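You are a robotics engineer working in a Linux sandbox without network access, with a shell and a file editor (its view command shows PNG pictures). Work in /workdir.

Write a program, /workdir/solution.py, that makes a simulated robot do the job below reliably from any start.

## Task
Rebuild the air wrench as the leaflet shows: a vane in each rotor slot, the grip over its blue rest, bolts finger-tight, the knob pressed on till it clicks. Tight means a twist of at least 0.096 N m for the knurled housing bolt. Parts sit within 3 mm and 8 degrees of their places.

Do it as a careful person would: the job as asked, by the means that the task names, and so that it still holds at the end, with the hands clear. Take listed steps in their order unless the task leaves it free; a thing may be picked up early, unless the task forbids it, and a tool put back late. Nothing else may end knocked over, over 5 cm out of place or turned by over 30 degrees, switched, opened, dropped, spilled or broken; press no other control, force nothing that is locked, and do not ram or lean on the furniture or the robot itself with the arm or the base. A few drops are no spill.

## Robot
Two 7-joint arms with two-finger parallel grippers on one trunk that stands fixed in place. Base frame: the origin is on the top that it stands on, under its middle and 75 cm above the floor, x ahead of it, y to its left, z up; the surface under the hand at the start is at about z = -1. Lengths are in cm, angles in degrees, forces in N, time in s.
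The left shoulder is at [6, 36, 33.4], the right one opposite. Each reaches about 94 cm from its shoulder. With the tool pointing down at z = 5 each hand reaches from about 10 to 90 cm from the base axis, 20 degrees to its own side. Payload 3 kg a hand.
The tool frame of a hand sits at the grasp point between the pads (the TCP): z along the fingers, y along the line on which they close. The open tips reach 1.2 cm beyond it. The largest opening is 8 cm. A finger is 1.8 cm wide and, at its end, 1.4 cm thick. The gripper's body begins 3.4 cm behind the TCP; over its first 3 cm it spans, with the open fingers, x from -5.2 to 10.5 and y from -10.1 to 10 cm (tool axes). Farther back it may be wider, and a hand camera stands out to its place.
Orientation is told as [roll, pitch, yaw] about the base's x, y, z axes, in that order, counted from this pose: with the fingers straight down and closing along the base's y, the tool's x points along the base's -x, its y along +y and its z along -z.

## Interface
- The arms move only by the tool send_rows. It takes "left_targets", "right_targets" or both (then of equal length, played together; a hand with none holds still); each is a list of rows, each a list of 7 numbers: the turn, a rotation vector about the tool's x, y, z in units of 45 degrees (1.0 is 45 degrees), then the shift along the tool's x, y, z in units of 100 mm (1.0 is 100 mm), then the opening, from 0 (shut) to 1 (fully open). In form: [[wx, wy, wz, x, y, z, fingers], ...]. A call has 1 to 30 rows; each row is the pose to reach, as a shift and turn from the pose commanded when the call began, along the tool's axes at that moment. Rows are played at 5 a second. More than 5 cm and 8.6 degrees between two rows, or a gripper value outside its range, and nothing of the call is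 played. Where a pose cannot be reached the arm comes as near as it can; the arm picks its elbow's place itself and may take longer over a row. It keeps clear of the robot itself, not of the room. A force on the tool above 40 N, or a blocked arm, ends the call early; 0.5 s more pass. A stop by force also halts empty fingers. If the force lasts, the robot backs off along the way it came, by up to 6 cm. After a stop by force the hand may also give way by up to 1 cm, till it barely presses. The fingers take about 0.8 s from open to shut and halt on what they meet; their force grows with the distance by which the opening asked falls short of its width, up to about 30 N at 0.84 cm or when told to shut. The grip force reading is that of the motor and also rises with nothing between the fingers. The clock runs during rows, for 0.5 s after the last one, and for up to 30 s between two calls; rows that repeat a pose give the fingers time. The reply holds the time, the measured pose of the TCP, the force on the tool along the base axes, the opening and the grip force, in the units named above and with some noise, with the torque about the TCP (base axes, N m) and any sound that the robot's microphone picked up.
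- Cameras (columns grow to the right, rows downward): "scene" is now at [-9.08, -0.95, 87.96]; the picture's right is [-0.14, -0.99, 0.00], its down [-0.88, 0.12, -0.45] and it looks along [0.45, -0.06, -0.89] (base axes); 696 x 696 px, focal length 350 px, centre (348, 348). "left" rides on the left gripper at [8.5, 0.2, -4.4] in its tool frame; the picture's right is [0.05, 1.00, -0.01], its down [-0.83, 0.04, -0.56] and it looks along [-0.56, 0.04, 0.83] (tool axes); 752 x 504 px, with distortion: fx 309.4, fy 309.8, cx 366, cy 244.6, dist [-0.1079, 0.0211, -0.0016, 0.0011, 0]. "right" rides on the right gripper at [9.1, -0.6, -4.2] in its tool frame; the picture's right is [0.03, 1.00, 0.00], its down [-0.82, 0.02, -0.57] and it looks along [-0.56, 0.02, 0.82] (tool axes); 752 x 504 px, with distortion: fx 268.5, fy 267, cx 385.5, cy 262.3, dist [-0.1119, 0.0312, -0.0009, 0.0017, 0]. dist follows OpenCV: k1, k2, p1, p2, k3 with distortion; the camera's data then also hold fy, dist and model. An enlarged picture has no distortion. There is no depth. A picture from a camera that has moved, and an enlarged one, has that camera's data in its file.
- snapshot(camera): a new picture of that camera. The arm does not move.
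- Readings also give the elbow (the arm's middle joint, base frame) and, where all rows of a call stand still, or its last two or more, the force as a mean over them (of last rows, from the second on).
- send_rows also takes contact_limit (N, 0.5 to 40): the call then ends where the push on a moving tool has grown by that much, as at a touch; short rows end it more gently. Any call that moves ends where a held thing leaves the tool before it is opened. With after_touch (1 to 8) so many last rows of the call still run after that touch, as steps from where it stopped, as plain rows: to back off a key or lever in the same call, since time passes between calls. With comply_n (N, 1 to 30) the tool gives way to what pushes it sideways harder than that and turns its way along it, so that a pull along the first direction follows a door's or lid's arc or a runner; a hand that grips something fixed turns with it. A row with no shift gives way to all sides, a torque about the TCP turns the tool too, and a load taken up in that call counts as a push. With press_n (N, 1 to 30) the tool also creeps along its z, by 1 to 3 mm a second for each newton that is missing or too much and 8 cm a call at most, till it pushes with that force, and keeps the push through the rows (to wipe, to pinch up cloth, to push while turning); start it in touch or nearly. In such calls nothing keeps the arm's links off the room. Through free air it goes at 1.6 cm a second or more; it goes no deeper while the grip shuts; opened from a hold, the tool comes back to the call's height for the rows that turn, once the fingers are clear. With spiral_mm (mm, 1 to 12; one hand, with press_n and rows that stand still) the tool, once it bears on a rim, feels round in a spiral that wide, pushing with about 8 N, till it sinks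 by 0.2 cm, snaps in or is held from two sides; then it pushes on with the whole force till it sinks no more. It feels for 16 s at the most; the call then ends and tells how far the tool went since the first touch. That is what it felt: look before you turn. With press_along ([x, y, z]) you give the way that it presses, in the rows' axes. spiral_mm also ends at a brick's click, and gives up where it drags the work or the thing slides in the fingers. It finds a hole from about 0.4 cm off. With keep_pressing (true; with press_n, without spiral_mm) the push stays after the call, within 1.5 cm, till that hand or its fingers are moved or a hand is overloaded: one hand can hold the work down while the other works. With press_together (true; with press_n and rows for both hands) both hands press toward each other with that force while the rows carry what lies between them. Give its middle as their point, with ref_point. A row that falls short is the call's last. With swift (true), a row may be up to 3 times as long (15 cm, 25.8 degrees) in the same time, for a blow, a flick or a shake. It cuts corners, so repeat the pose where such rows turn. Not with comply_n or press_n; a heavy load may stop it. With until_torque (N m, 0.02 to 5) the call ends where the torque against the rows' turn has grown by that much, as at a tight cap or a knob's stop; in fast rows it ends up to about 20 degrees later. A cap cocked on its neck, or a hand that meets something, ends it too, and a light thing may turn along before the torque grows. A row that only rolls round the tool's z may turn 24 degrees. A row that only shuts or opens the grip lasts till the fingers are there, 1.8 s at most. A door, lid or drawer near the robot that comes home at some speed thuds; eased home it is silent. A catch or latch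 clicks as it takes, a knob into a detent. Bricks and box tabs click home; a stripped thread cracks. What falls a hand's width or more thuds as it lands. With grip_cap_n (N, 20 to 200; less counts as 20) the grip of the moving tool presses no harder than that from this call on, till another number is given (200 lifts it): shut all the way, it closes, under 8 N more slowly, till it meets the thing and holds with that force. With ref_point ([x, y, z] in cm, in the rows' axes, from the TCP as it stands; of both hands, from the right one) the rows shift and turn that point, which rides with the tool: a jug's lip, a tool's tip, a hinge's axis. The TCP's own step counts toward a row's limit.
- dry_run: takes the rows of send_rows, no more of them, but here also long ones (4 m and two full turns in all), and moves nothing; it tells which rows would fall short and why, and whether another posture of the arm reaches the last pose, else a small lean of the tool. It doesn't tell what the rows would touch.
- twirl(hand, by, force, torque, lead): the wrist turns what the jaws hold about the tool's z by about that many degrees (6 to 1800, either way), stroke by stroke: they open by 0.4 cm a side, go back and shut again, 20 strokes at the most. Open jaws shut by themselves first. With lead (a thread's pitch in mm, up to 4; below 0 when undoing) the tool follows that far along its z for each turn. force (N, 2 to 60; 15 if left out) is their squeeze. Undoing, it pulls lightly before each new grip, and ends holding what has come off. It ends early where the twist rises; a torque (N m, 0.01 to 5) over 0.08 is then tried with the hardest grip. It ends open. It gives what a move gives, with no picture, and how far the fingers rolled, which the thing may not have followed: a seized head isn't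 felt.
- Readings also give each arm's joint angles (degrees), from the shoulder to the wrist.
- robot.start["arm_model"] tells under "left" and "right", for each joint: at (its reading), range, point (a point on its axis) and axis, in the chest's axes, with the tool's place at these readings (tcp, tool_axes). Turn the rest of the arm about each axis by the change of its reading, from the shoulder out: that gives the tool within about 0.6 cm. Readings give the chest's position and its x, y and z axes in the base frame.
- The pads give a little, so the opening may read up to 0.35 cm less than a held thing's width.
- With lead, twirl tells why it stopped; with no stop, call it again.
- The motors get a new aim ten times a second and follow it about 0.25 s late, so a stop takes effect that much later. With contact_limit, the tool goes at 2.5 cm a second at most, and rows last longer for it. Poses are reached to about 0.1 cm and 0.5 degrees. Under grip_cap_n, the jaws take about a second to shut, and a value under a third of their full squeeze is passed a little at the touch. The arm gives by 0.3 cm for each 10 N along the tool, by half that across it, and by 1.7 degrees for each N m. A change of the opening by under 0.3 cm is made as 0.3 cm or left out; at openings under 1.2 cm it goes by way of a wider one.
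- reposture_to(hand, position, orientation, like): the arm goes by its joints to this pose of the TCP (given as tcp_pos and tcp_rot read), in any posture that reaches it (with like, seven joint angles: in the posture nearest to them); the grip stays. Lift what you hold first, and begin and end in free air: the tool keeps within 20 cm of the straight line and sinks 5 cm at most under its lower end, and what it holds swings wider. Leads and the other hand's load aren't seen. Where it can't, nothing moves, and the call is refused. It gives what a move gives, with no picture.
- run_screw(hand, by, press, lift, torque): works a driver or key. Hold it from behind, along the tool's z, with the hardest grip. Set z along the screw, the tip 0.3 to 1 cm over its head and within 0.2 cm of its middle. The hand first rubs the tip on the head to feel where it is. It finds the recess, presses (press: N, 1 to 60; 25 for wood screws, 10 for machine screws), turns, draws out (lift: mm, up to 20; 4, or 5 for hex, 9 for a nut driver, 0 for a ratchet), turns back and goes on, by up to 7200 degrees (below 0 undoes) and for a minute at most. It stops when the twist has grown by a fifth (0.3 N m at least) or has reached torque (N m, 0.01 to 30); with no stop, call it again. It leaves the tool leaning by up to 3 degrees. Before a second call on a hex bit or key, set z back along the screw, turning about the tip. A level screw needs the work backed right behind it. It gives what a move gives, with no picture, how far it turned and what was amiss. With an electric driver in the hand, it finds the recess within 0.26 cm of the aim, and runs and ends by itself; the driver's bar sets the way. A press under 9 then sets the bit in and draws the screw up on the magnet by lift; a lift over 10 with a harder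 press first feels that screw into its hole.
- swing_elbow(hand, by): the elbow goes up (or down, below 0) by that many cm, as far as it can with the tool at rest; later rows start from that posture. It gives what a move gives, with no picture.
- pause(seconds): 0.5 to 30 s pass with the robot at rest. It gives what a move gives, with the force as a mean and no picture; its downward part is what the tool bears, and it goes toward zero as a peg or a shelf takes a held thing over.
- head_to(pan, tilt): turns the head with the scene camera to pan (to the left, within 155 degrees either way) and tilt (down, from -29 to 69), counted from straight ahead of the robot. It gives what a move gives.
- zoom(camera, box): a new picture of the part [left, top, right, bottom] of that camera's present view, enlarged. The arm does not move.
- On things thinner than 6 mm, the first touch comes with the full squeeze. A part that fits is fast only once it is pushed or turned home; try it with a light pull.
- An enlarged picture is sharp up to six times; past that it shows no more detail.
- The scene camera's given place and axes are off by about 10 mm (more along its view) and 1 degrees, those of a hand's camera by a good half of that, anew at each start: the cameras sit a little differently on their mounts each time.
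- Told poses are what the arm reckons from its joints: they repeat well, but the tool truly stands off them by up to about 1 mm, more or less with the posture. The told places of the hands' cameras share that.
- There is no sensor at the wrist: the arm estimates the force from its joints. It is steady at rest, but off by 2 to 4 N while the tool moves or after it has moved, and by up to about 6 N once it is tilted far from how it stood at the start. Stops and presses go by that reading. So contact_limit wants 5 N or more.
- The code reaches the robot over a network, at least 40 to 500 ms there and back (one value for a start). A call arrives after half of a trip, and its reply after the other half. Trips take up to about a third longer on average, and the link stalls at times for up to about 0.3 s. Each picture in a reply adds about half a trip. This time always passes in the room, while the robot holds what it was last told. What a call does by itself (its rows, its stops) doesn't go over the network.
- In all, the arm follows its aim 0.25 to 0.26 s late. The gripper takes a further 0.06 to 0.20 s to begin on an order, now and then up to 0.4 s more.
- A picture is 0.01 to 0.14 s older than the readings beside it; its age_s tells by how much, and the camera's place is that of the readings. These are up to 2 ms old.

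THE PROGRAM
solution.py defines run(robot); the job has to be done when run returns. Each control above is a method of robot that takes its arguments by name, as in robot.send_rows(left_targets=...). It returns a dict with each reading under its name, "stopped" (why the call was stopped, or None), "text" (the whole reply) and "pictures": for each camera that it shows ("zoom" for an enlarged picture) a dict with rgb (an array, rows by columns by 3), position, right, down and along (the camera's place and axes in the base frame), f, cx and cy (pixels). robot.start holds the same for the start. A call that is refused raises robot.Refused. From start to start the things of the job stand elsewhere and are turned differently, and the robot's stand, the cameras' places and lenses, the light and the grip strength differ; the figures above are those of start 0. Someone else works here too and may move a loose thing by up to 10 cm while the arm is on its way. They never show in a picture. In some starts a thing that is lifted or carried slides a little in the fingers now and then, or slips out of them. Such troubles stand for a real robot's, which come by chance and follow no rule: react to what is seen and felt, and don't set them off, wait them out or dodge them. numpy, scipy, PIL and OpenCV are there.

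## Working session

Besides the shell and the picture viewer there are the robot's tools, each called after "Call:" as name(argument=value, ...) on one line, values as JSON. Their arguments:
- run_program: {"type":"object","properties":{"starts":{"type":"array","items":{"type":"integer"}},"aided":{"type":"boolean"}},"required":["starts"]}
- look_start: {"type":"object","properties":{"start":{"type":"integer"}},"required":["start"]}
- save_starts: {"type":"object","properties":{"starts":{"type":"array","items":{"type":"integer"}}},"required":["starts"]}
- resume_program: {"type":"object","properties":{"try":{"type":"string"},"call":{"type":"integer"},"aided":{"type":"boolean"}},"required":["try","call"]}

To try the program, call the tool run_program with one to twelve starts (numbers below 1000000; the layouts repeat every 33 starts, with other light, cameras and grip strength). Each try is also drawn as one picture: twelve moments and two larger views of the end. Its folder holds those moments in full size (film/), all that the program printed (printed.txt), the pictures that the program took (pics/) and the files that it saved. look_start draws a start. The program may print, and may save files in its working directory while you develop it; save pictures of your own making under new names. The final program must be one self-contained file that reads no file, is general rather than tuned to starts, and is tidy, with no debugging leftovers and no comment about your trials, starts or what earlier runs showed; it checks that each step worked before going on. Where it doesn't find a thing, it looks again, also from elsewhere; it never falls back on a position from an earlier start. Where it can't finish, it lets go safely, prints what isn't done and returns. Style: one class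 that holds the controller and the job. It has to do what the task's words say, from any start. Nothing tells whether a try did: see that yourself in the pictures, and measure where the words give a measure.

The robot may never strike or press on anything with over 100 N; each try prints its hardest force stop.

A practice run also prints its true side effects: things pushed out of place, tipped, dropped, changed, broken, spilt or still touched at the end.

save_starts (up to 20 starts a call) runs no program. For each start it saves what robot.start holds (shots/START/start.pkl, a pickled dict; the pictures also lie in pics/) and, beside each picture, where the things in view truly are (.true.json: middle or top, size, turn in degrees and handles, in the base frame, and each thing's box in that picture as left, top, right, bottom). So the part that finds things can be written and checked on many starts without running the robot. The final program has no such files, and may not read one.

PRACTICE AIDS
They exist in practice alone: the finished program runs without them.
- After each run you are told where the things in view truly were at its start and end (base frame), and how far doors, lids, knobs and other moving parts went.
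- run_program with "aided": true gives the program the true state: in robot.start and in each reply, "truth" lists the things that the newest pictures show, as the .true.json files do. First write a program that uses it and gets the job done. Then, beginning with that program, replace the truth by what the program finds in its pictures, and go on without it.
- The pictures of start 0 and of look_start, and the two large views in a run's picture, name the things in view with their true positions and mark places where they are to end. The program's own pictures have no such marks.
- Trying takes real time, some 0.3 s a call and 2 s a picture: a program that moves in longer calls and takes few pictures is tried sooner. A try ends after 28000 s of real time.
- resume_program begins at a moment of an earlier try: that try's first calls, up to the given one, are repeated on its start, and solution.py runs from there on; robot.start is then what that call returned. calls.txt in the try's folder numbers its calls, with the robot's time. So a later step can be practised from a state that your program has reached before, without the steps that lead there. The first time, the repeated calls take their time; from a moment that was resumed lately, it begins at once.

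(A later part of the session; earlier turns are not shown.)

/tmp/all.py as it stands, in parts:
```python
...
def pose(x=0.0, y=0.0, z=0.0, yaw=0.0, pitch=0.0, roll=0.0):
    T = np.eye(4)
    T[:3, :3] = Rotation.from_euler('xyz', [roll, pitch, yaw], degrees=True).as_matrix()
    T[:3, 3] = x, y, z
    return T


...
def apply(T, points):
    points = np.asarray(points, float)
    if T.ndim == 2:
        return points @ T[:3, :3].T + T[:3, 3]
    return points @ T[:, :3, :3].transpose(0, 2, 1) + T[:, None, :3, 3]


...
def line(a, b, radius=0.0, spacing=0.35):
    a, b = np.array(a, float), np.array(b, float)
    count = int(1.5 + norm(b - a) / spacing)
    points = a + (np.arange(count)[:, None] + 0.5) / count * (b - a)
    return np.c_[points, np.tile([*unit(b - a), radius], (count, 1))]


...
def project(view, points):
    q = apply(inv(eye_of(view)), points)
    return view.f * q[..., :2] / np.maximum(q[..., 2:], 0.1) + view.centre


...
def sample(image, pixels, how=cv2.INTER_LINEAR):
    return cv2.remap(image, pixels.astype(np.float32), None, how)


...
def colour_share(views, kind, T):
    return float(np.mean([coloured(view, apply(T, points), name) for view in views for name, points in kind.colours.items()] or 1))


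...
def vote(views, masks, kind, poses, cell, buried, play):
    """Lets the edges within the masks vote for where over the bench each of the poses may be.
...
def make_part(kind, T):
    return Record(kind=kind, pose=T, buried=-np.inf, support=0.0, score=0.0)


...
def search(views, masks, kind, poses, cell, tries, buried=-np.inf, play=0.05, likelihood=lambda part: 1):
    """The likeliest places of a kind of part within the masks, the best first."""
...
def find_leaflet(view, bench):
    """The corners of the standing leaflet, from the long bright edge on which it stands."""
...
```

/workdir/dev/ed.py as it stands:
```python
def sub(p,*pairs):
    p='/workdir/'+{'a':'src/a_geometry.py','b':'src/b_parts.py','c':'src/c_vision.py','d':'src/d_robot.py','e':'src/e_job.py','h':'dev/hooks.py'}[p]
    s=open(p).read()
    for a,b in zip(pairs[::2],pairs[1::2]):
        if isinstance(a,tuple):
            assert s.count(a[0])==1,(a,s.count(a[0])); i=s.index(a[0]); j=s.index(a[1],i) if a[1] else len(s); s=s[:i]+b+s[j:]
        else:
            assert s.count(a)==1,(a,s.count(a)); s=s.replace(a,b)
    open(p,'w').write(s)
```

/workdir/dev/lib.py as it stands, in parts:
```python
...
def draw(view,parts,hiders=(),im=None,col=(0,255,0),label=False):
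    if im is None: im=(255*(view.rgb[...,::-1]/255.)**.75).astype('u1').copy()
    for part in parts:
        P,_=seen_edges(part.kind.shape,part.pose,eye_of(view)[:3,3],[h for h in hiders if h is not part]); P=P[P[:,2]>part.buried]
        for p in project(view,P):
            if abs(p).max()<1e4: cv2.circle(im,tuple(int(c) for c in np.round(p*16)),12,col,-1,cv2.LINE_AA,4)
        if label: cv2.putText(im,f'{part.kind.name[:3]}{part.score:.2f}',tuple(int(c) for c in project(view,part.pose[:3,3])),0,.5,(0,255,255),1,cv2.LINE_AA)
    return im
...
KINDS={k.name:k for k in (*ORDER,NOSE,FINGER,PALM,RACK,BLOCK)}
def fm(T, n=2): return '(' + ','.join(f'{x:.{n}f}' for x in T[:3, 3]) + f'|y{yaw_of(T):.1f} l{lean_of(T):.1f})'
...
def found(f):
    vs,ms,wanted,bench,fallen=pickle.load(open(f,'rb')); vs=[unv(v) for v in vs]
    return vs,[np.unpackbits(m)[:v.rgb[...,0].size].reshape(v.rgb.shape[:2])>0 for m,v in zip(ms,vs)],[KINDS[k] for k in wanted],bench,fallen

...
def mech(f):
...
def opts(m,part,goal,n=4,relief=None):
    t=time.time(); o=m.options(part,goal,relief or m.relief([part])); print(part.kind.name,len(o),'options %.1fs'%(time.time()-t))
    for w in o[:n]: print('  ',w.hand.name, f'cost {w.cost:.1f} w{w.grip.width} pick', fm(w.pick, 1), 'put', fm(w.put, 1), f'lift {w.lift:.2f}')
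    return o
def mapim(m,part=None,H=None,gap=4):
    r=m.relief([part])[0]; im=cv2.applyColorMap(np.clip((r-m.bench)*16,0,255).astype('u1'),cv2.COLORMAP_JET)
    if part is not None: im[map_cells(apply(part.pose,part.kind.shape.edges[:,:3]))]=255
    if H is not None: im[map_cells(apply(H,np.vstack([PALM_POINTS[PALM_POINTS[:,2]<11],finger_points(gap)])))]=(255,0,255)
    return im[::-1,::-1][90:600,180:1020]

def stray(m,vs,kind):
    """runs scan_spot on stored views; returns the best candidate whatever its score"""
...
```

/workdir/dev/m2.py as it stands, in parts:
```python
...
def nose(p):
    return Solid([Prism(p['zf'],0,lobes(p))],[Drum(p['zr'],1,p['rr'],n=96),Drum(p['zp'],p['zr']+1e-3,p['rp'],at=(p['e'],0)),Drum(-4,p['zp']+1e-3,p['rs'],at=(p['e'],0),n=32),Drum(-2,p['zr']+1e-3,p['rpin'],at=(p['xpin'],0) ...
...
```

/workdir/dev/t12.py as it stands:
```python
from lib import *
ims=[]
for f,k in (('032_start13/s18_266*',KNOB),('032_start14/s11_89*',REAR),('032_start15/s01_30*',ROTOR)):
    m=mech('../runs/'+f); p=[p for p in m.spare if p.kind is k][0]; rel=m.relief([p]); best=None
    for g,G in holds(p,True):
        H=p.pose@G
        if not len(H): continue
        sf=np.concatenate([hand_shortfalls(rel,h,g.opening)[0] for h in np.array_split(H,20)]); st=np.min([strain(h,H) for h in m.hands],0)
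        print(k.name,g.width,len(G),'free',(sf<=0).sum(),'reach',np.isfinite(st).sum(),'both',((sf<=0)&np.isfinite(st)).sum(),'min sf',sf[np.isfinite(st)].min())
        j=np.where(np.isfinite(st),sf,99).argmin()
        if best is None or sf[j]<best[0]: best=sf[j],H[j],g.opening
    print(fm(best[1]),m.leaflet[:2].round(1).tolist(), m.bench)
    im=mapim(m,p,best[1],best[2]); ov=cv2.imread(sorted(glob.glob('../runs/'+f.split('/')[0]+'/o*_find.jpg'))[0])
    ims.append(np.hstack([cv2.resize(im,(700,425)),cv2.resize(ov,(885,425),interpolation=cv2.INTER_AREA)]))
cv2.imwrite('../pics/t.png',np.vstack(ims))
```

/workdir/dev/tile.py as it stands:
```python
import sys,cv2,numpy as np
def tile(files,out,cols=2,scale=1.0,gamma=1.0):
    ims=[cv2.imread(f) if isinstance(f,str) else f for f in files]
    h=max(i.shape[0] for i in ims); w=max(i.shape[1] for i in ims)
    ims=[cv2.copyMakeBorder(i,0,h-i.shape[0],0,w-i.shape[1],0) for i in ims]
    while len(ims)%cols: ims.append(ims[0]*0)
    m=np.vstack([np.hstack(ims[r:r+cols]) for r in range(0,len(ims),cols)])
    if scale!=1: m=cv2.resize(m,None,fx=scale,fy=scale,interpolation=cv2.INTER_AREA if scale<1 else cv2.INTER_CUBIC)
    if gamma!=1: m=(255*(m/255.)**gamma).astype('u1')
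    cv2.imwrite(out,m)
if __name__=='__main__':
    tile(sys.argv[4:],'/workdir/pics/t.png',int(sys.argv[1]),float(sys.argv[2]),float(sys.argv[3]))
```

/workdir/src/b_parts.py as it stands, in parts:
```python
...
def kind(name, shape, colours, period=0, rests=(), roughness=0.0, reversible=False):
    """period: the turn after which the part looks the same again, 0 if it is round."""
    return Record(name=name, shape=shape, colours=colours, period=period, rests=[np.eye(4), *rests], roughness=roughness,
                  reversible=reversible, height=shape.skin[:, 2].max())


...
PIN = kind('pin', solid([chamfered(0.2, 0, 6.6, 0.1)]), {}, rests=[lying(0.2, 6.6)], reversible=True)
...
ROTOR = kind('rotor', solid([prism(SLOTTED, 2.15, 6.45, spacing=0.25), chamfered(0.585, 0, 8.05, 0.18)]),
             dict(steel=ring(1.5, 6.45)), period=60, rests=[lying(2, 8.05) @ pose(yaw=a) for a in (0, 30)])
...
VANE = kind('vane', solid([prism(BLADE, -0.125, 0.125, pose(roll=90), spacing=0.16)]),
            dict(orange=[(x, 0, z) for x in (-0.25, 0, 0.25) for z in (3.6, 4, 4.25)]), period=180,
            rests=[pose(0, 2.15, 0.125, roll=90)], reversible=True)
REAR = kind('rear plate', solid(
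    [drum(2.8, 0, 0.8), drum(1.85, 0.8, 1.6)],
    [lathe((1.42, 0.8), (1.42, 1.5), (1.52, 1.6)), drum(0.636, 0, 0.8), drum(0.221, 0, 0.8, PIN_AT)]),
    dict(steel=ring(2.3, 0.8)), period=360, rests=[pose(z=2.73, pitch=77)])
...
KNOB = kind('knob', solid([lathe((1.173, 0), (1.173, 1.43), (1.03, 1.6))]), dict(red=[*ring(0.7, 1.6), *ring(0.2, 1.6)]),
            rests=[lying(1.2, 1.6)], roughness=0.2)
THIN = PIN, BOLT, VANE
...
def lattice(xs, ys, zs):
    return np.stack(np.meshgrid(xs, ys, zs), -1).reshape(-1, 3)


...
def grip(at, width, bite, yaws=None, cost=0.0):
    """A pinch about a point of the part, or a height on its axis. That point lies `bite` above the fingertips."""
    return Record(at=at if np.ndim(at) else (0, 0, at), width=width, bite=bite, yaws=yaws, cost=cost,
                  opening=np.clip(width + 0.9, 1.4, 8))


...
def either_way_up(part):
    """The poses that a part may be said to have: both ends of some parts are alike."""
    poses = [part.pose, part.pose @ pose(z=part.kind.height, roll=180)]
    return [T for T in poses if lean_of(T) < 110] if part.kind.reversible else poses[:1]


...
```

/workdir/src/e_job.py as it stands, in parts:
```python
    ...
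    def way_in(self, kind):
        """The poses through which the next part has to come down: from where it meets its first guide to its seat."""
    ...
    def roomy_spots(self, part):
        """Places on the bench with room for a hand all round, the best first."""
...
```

View /workdir/pics/t.png

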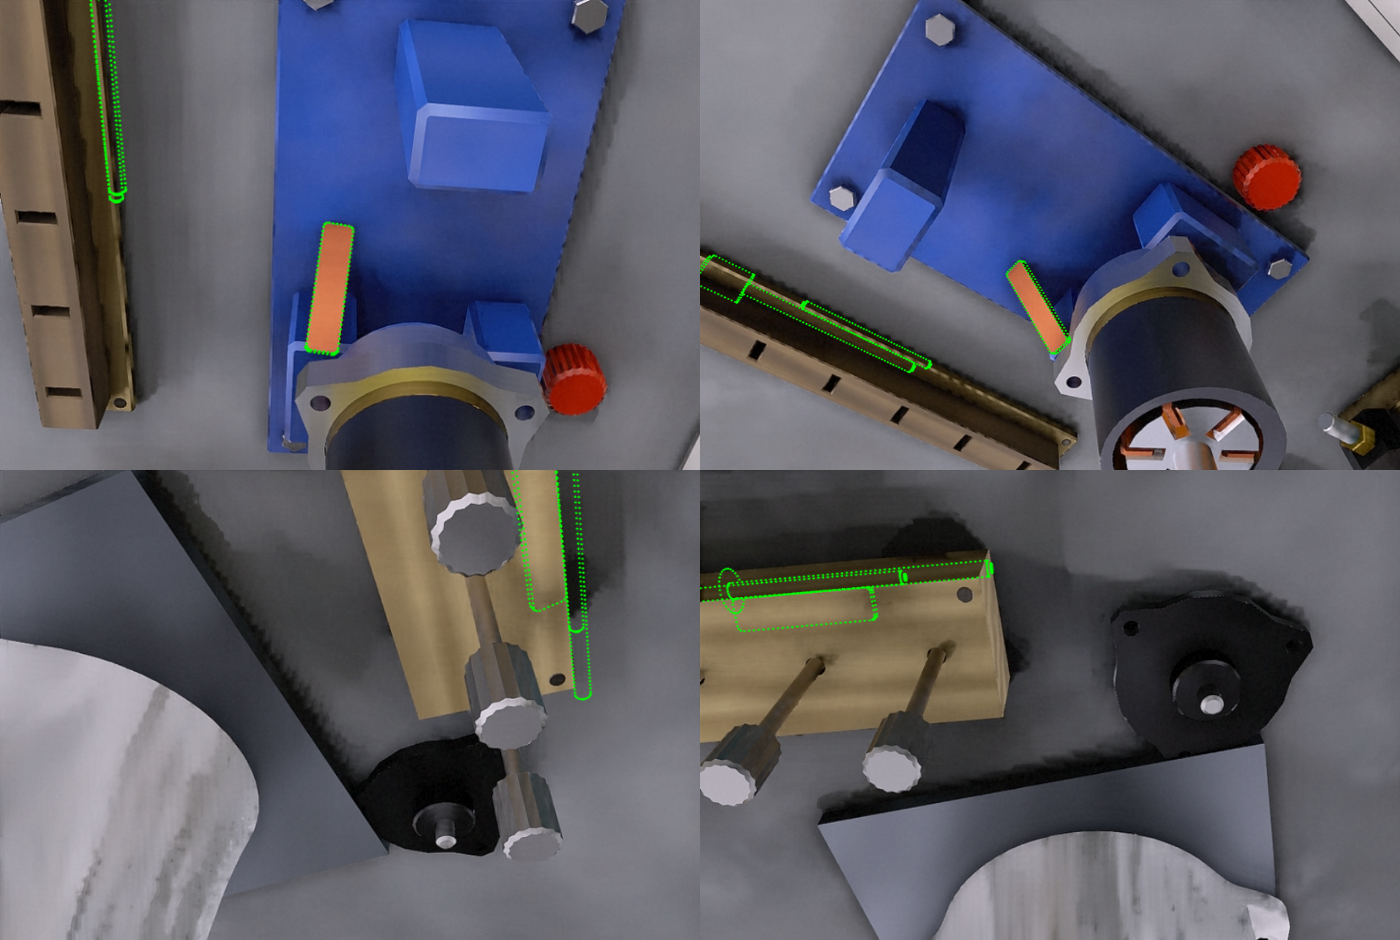

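```bash
cd /workdir/dev; python3 - <<'EOF'
from ed import sub
sub('c',
"""    for _, T in vote(views, masks, kind, poses, cell, buried, play)[:1500]:
""","""    votes = [(score * likelihood(make_part(kind, T)), T) for score, T in vote(views, masks, kind, poses, cell, buried, play)[:1500]]
    for score, T in sorted(votes, key=lambda v: -v[0]):
""",
"if colour_share(views, kind, T) > 0.3 and likelihood(make_part(kind, T)):","if score and colour_share(views, kind, T) > 0.3:",
"def find_stray(",'''def end_contrast(views, part):
    """How plainly a thin part stops at both its ends, as a mere edge of something bigger would not."""
    steps, contrasts = np.array([0.35, 0.5, 0.65]), []
    for end in (0, part.kind.height):
        sides = np.array([apply(part.pose, lattice((-0.1, 0.1), (-0.1, 0.1), end + way * steps)) for way in (-1, 1)])
        contrasts.append(np.mean([norm(np.subtract(*sample(view.tone, project(view, sides))), axis=1).mean() for view in views]))
    return min(contrasts)


def find_stray(''',
"""        found += search(views, zones, kind, poses, 0.12, 14, play=play, likelihood=likelihood)
""","""        found += search(views, zones, kind, poses, 0.12, 14, play=play,
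                        likelihood=lambda part: likelihood(part) * (min(end_contrast(views, part) / 40, 1) if kind in THIN else 1))
""")
EOF
grep -n "find_parts 1 None v" ../runs/032_start9/log.txt ../runs/031_start1/log.txt | cut -c1-120 | head
cat > t18.py <<'EOF'
from lib import *
import multiprocessing as mp
def job(a):
    run,st,f,k=a; m=mech(f'../runs/{run}/{st}*'); vs=found(f'../runs/{run}/f{f}.pkl')[0]; t=time.time(); r=stray(m,vs,KINDS[k])
    print(run[4:],f,k,*[f'{fm(inv(m.nose.pose)@p.pose,1)} score {p.score:.2f} {p.supports.round(2)} end {end_contrast(vs,p):.0f}' for p in r],'%.0fs'%(time.time()-t),flush=True)
    return np.hstack([cv2.resize(draw(v,r),(400,270),interpolation=cv2.INTER_AREA) for v in (vs*2)[:2]])
J=[('032_start15','s01_2','%04d'%f,'pin') for f in (245,407,474,652)]+[('032_start1','s10_1410',f,k) for f in ('0809','0815','0824','0881') for k in ('vane','pin','bolt')]
ims=mp.Pool(2).map(job,J,1)
cv2.imwrite('../pics/t.png',np.vstack([np.hstack(ims[k:k+2]) for k in range(0,len(ims),2)]))
EOF
ls ../runs/032_start15/s0*; OMP_NUM_THREADS=1 OPENBLAS_NUM_THREADS=1 python3 t18.py
```

```text
../runs/032_start9/log.txt:81:[450 753s] find_parts 1 None van(28.5,-22.4,0.2|y2.6 l91.3)0.63
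../runs/031_start1/log.txt:166:[976 1529s] find_parts 1 None van(57.7,8.9,-0.5|y64.0 l93.8)0.30
../runs/032_start15/s00_180.8.pkl
../runs/032_start15/s01_1117.4.pkl
../runs/032_start15/s01_302.1.pkl
../runs/032_start15/s01_347.2.pkl
../runs/032_start15/s01_403.1.pkl
../runs/032_start15/s01_631.5.pkl
../runs/032_start15/s01_696.7.pkl
../runs/032_start15/s01_819.5.pkl
start1 0809 vane (-4.9,-2.8,-5.2|y84.2 l37.7) score 0.62 [0.64 0.61] end 113 19s
start1 0809 pin (-5.0,-10.1,-5.5|y179.8 l89.9) score 0.21 [0.48 0.5 ] end 17 23s
start1 0815 vane (24.9,-8.7,-2.7|y7.8 l89.8) score 0.32 [0.32 0.32] end 41 22s
start1 0815 pin (24.1,-19.7,-5.2|y-83.1 l90.2) score 0.42 [0.5  0.36] end 104 15s
start1 0809 bolt (-11.7,-9.7,-4.4|y0.3 l89.8) score 0.23 [0.34 0.3 ] end 29 45s
start1 0815 bolt (25.8,-8.3,-3.1|y0.1 l89.7) score 0.32 [0.33 0.46] end 33 29s
start1 0824 vane (4.3,-10.2,-5.5|y-158.6 l74.6) score 0.24 [0.44 0.17] end 53 32s
start1 0824 pin (5.6,-0.5,-0.1|y140.5 l86.3) score 0.15 [0.15 0.16] end 73 22s
start1 0824 bolt (6.3,5.1,-4.7|y-89.4 l88.7) score 0.26 [0.34 0.21] end 77 43s
start1 0881 vane (-4.8,-2.8,-5.2|y87.1 l37.6) score 0.44 [0.49 0.44] end 117 29s
start1 0881 pin (-13.6,-3.0,-5.2|y90.1 l90.4) score 0.23 [0.34 0.15] end 40 19s
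start1 0881 bolt (-6.4,-4.8,-5.4|y-7.8 l38.6) score 0.20 [0.24 0.17] end 43 35smultiprocessing.pool.RemoteTraceback: 
"""
Traceback (most recent call last):
  File "/workdir/dev/t18.py", line 4, in job
    run,st,f,k=a; m=mech(f'../runs/{run}/{st}*'); vs=found(f'../runs/{run}/f{f}.pkl')[0]; t=time.time(); r=stray(m,vs,KINDS[k])
                    ~~~~^^^^^^^^^^^^^^^^^^^^^^^^
  File "/workdir/dev/lib.py", line 46, in mech
    d=f if isinstance(f,dict) else pickle.load(open(sorted(glob.glob(f))[0],'rb')); m=Mechanic.__new__(Mechanic)
                                                    ~~~~~~~~~~~~~~~~~~~~^^^
IndexError: list index out of range
"""

The above exception was the direct cause of the following exception:

Traceback (most recent call last):
  File "/workdir/dev/t18.py", line 8, in <module>
    ims=mp.Pool(2).map(job,J,1)
IndexError: list index out of range
```

```bash
cd /workdir/dev; python3 - <<'EOF'
s=open('t18.py').read()
i=s.index('J=[');j=s.index('ims=mp')
s=s[:i]+"""J=[('032_start15','s01_403','%04d'%f,'pin') for f in (245,407,474,652)]+[('032_start1','s10_1410','0815',k) for k in ('vane','pin')]+[('031_start1','s10_8','0976','vane'),('032_start9','s05_6[89]','0450','vane')]
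"""+s[j:]
open('t18.py','w').write(s)
EOF
ls ../runs/032_start9/s05* ../runs/031_start1/s10*; export OMP_NUM_THREADS=1 OPENBLAS_NUM_THREADS=1; python3 t18.py 2>&1 | tail -12
```

```text
../runs/031_start1/s10_1539.7.pkl
../runs/031_start1/s10_1544.7.pkl
../runs/031_start1/s10_1549.7.pkl
../runs/031_start1/s10_1554.8.pkl
../runs/031_start1/s10_1559.8.pkl
../runs/031_start1/s10_778.0.pkl
../runs/031_start1/s10_841.0.pkl
../runs/032_start9/s05_626.2.pkl
../runs/032_start9/s05_684.9.pkl
../runs/032_start9/s05_795.9.pkl
start15 0407 pin (-40.5,9.1,-5.9|y121.2 l90.7) score 0.46 [0.61 0.34] end 83 8s
start15 0474 pin (-39.8,9.5,-5.9|y121.3 l89.7) score 0.45 [0.41 0.5 ] end 83 8s
start15 0652 pin (-43.9,14.8,-5.9|y-59.0 l90.1) score 0.63 [0.61 0.66] end 69 2s
start15 0245 pin (8.1,1.1,-5.8|y-57.6 l89.7) score 0.50 [0.38 0.66] end 52 19s
start1 0815 pin (24.1,-19.7,-5.2|y-83.1 l90.2) score 0.42 [0.5  0.36] end 104 14s
start1 0976 vane 0s
start9 0450 vane (5.9,-9.4,-6.0|y-87.8 l88.8) score 0.63 [0.55 0.73] end 76 2s
start1 0815 vane (24.9,-8.7,-2.7|y7.8 l89.8) score 0.32 [0.32 0.32] end 41 21s
```

View /workdir/pics/t.png

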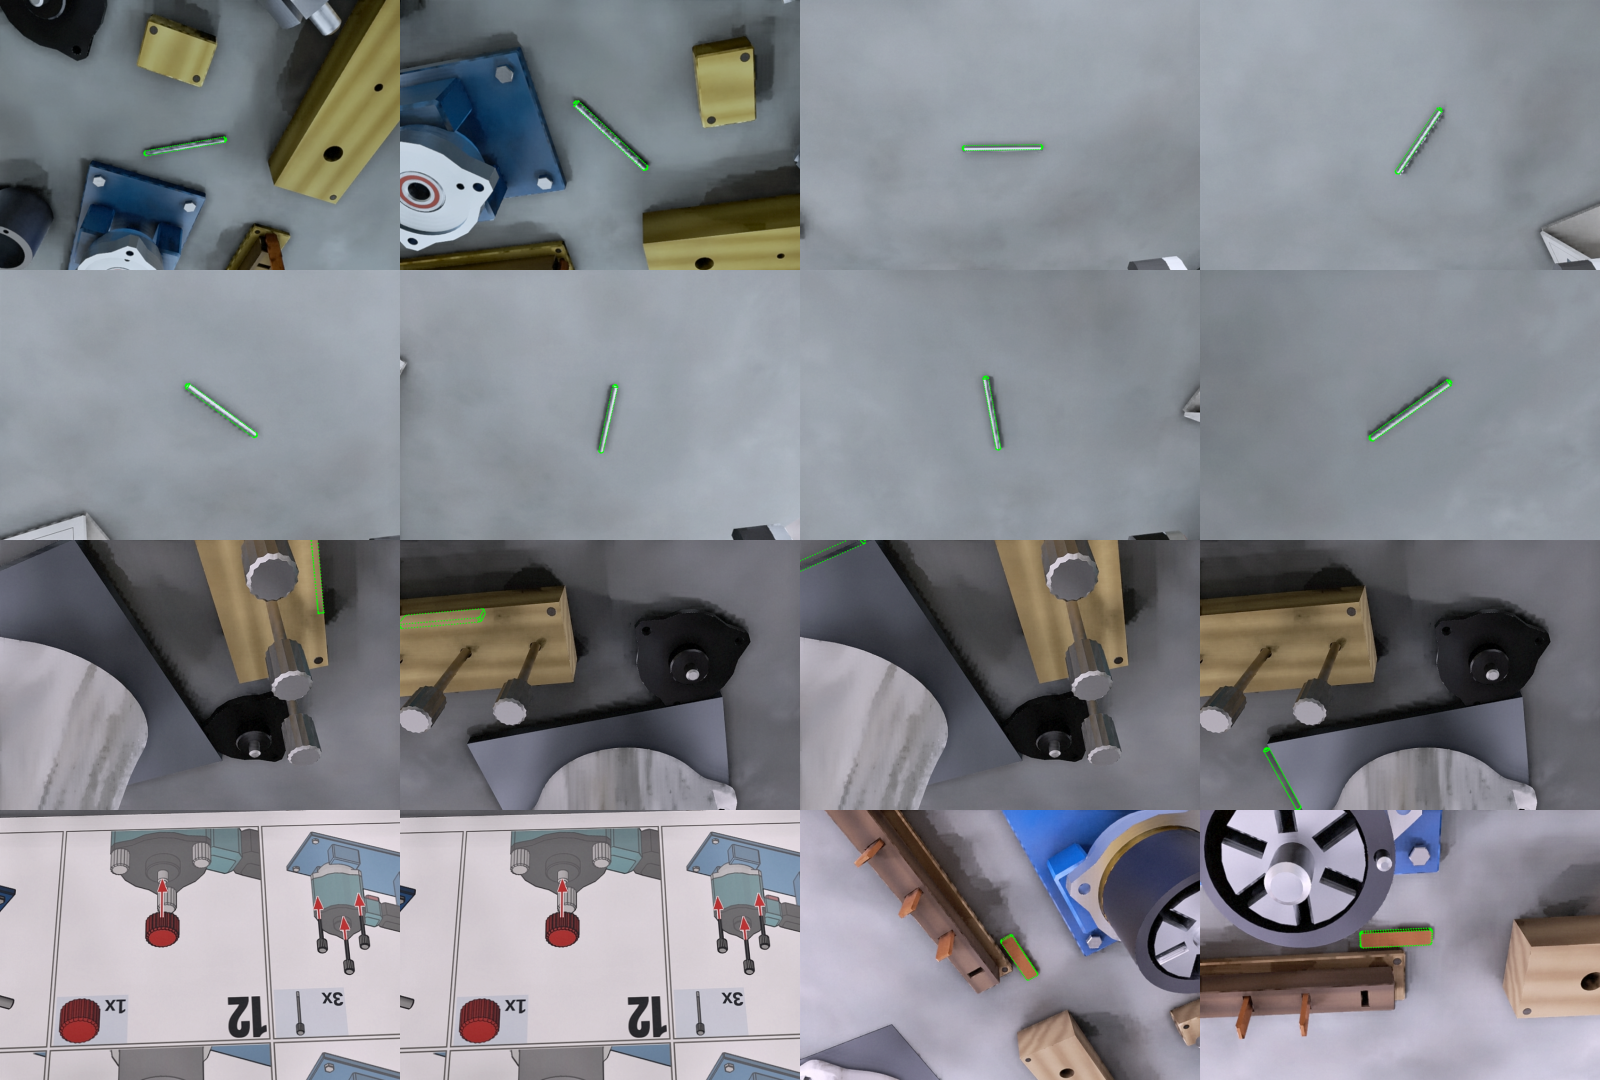

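```bash
cd /workdir/dev; python3 - <<'EOF'
from ed import sub
sub('c',"""        contrasts.append(np.mean([norm(np.subtract(*sample(view.tone, project(view, sides))), axis=1).mean() for view in views]))
""","""        tones = np.array([sample(view.tone, project(view, sides)) for view in views])
        in_picture = tones.max(3).min((1, 2)) > 57
        contrasts.append((norm(tones[:, 0] - tones[:, 1], axis=2).mean(1) * in_picture).mean())
""")
sub('d',"if part.score > 0.3]","if part.score > 0.32]")
EOF
cat > t19.py <<'EOF'
from lib import *
ims=[]
def show(m,p):
    best=[]
    for T in either_way_up(p):
        q=make_part(p.kind,T); best+=opts(m,q,m.way_in(p.kind)[-1],2)[:1]
    if not best:
        spot=m.roomy_spots(p)[0]; print(' aside',spot)
        for T in either_way_up(p): best+=opts(m,make_part(p.kind,T),pose(*spot)@p.kind.rests[p.kind in (*THIN,ROTOR)],2)[:1]
    w=min(best,key=lambda w:w.cost,default=None)
    ims.append(cv2.resize(mapim(m,p,w and w.pick,w and w.grip.opening or 1),(560,340)))
for run,st,f,k in [('032_start15','s01_403','0245',PIN),('032_start1','s10_1410','0809',VANE),('032_start9','s05_684','0450',VANE)]:
    m=mech(f'../runs/{run}/{st}*'); p=stray(m,found(f'../runs/{run}/f{f}.pkl')[0],k)[0]; show(m,p)
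for f,k in (('032_start13/s18_266*',KNOB),('032_start14/s11_89*',REAR),('032_start15/s01_30*',ROTOR)):
    m=mech('../runs/'+f); show(m,[p for p in m.spare if p.kind is k][0])
cv2.imwrite('../pics/t.png',np.vstack([np.hstack(ims[:3]),np.hstack(ims[3:])]))
EOF
python3 t19.py
```

```text
pin 0 options 0.5s
pin 0 options 0.5s
 aside [44.         44.         -0.90320782]
pin 47 options 0.5s
   left cost 1.7 w0.4 pick (33.8,-9.2,0.3|y-144.2 l0.0) put (44.6,44.0,0.3|y-0.0 l0.8) lift 0.04
   left cost 2.2 w0.4 pick (33.7,-9.3,0.3|y-144.2 l0.0) put (44.7,44.0,0.3|y-0.0 l0.8) lift 0.03
pin 30 options 0.5s
   left cost 2.9 w0.4 pick (33.8,-9.2,0.3|y35.8 l0.0) put (43.4,44.0,0.3|y-0.0 l0.8) lift 0.04
   left cost 3.1 w0.4 pick (33.8,-9.2,0.3|y-144.2 l0.0) put (43.4,44.0,0.3|y180.0 l0.8) lift 0.04
vane 0 options 0.2s
 aside [ 52.         -36.          -0.70038132]
vane 0 options 0.2s
vane 0 options 0.2s
vane 0 options 0.2s
 aside [ 4.00000000e+01  1.00000000e+01 -3.19674617e-03]
vane 1 options 0.2s
   left cost 6.7 w4.3 pick (29.3,-24.5,1.2|y5.8 l1.2) put (39.5,10.0,1.2|y180.0 l3.1) lift 0.02
vane 1 options 0.2s
   left cost 6.5 w4.3 pick (29.3,-24.5,1.2|y5.8 l1.2) put (40.5,10.0,1.2|y0.0 l3.1) lift 0.02
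knob 0 options 2.0s
 aside [56.        22.        -0.9143594]
knob 0 options 2.1s
rear plate 0 options 3.4s
 aside [ 58.         -36.          -0.54893356]
rear plate 0 options 3.3s
rotor 0 options 1.7s
 aside [ 44.         -44.          -0.90320782]
rotor 0 options 1.7s
```

View /workdir/pics/t.png

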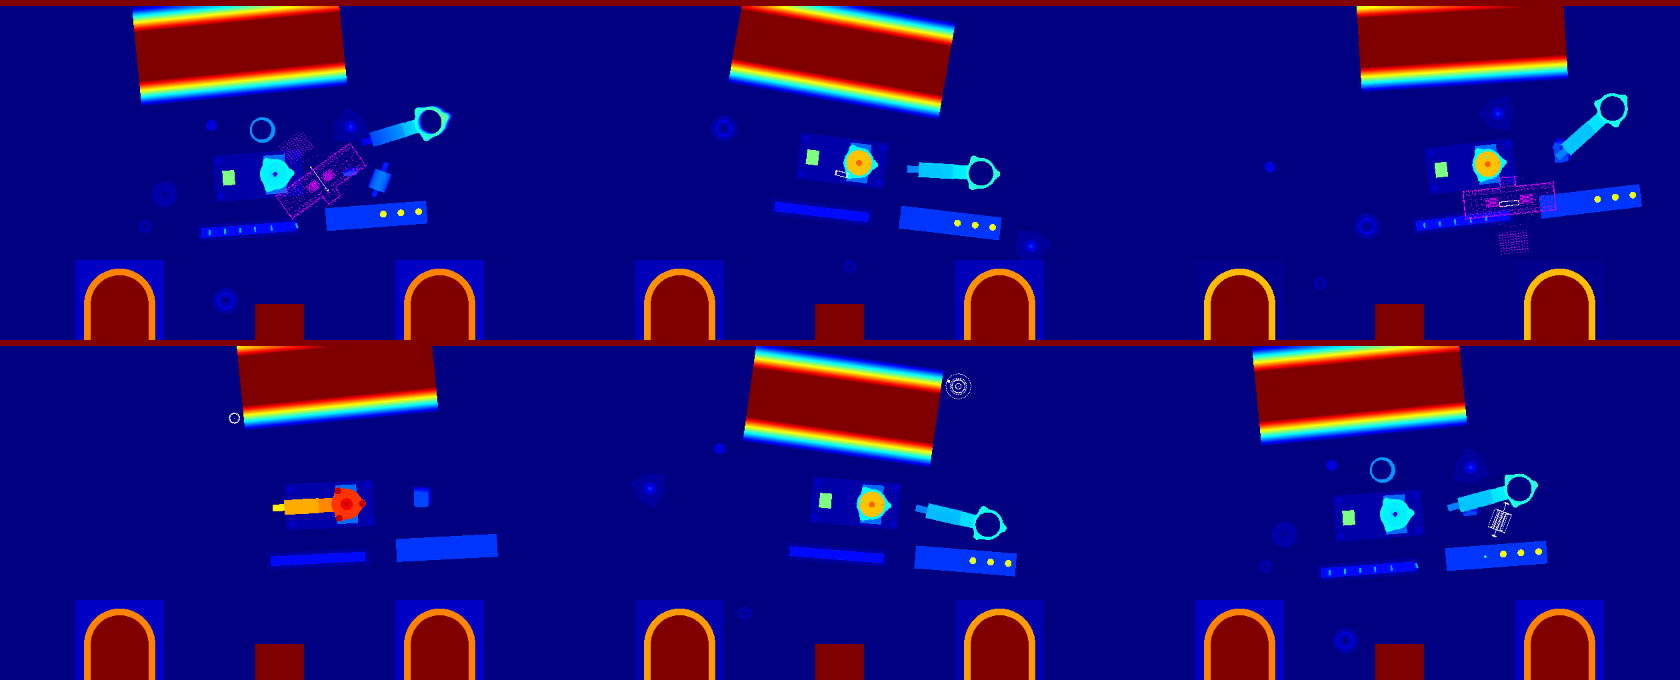

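```bash
cd /workdir/dev; sed -i "s#'../pics/t.png'#'../pics/t2.png'#" t12.py; python3 t12.py
```

```text
knob 2.35 4968 free 0 reach 4929 both 0 min sf 2.2397206719110168
(56.74,10.55,0.58|y-60.0 l35.0) [[58.2, -35.8, -0.9], [53.9, 7.8, -0.9]] -0.9143593991873109
rear plate 3.7 2520 free 0 reach 2166 both 0 min sf 3.0824452563918863
rear plate 5.6 4968 free 0 reach 4228 both 0 min sf 3.2146919734664388
(63.93,-26.93,1.79|y-117.3 l55.1) [[45.6, -20.3, -0.5], [51.5, 21.8, -0.5]] -0.5489335615376785
rotor 4 585 free 0 reach 583 both 0 min sf 1.785379511527726
rotor 4 619 free 0 reach 619 both 0 min sf 1.50211758142649
rotor 1.17 132 free 0 reach 132 both 0 min sf 2.410994526259988
rotor 1.17 198 free 0 reach 198 both 0 min sf 4.800553648706643
rotor 4 626 free 0 reach 626 both 0 min sf 0.9016350570315346
(33.85,-22.40,1.81|y159.3 l5.0) [[55.0, -15.2, -0.9], [50.5, 31.1, -0.9]] -0.9032078245213171
```

View /workdir/pics/t2.png

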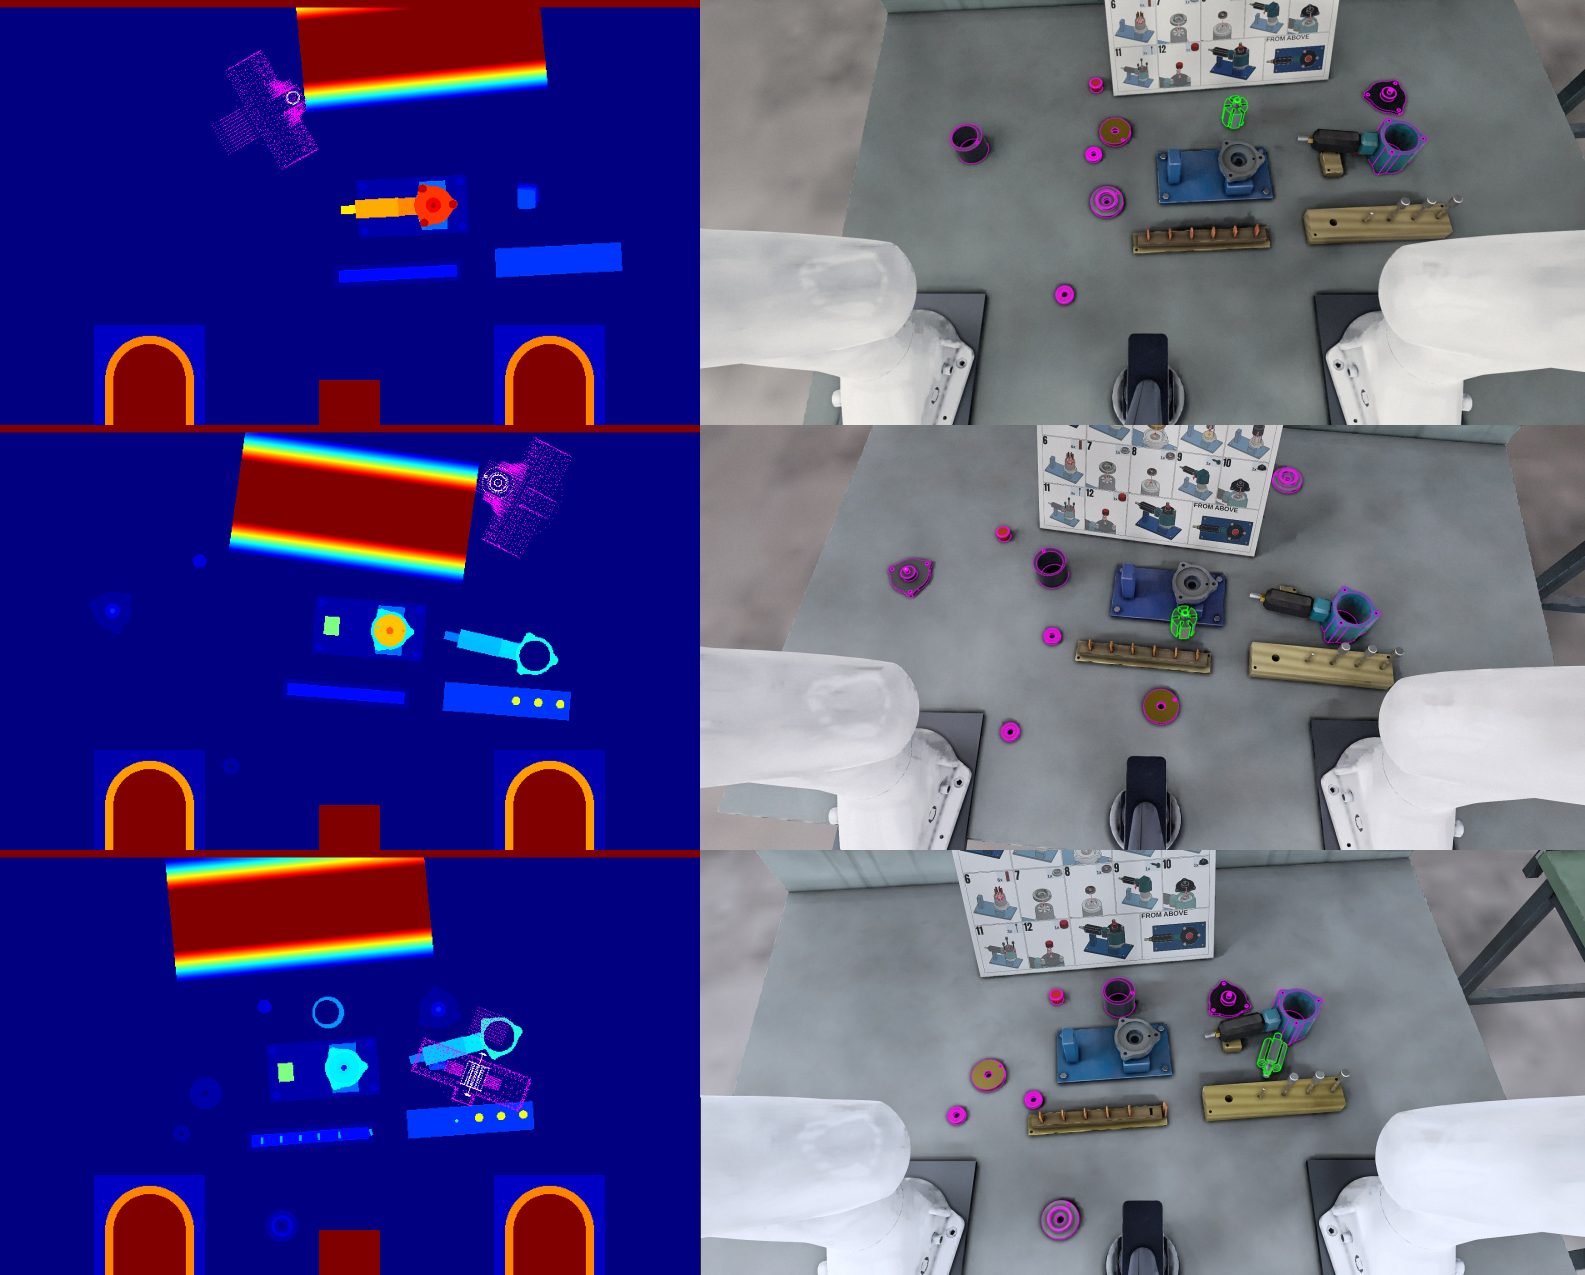

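```bash
cd /workdir/dev; cat > t20.py <<'EOF'
from lib import *
ims=[]
for f,k in (('032_start13/s18_266*',KNOB),('032_start14/s11_89*',REAR)):
    m=mech('../runs/'+f); p=[p for p in m.spare if p.kind is k][0]
    v=found(sorted(glob.glob('../runs/'+f.split('/')[0]+'/f*.pkl'))[0])[0][0]; m.leaflet=find_leaflet(v,m.bench); print(m.leaflet.round(1).tolist(), fm(p.pose))
    o=opts(m,p,m.way_in(k)[-1],2); o=o or opts(m,p,pose(*m.roomy_spots(p)[0]),2)
    im=draw(v,[p])
    for a,b in ((0,1),(0,2),(1,3),(2,4),(3,5),(0,4),(1,5)): cv2.line(im,*[tuple(project(v,m.leaflet[j]).astype(int).tolist()) for j in (a,b)],(0,0,255),1)
    u=project(v,p.pose[:3,3]).astype(int); ims.append(im[:330,u[0]-250:u[0]+250])
cv2.imwrite('../pics/t.png',np.hstack(ims))
EOF
python3 t20.py
```

```text
[[58.3, -35.2, -0.9], [54.2, 7.3, -0.9], [68.2, -34.3, 26.2], [64.0, 8.3, 26.2], [78.4, -33.3, -0.9], [74.2, 9.3, -0.9]] (56.92,10.25,-0.92|y0.0 l0.0)
knob 0 options 2.1s
knob 0 options 2.1s
[[45.8, -19.8, -0.5], [51.6, 21.3, -0.5], [55.4, -21.1, 25.8], [61.2, 19.9, 25.8], [65.2, -22.5, -0.5], [71.0, 18.6, -0.5]] (64.08,-26.65,-0.55|y62.6 l0.2)
rear plate 1 options 3.3s
   right cost 12.7 w3.7 pick (63.9,-26.9,1.8|y-117.3 l55.1) put (37.5,-6.9,12.8|y87.8 l55.0) lift 0.00
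```

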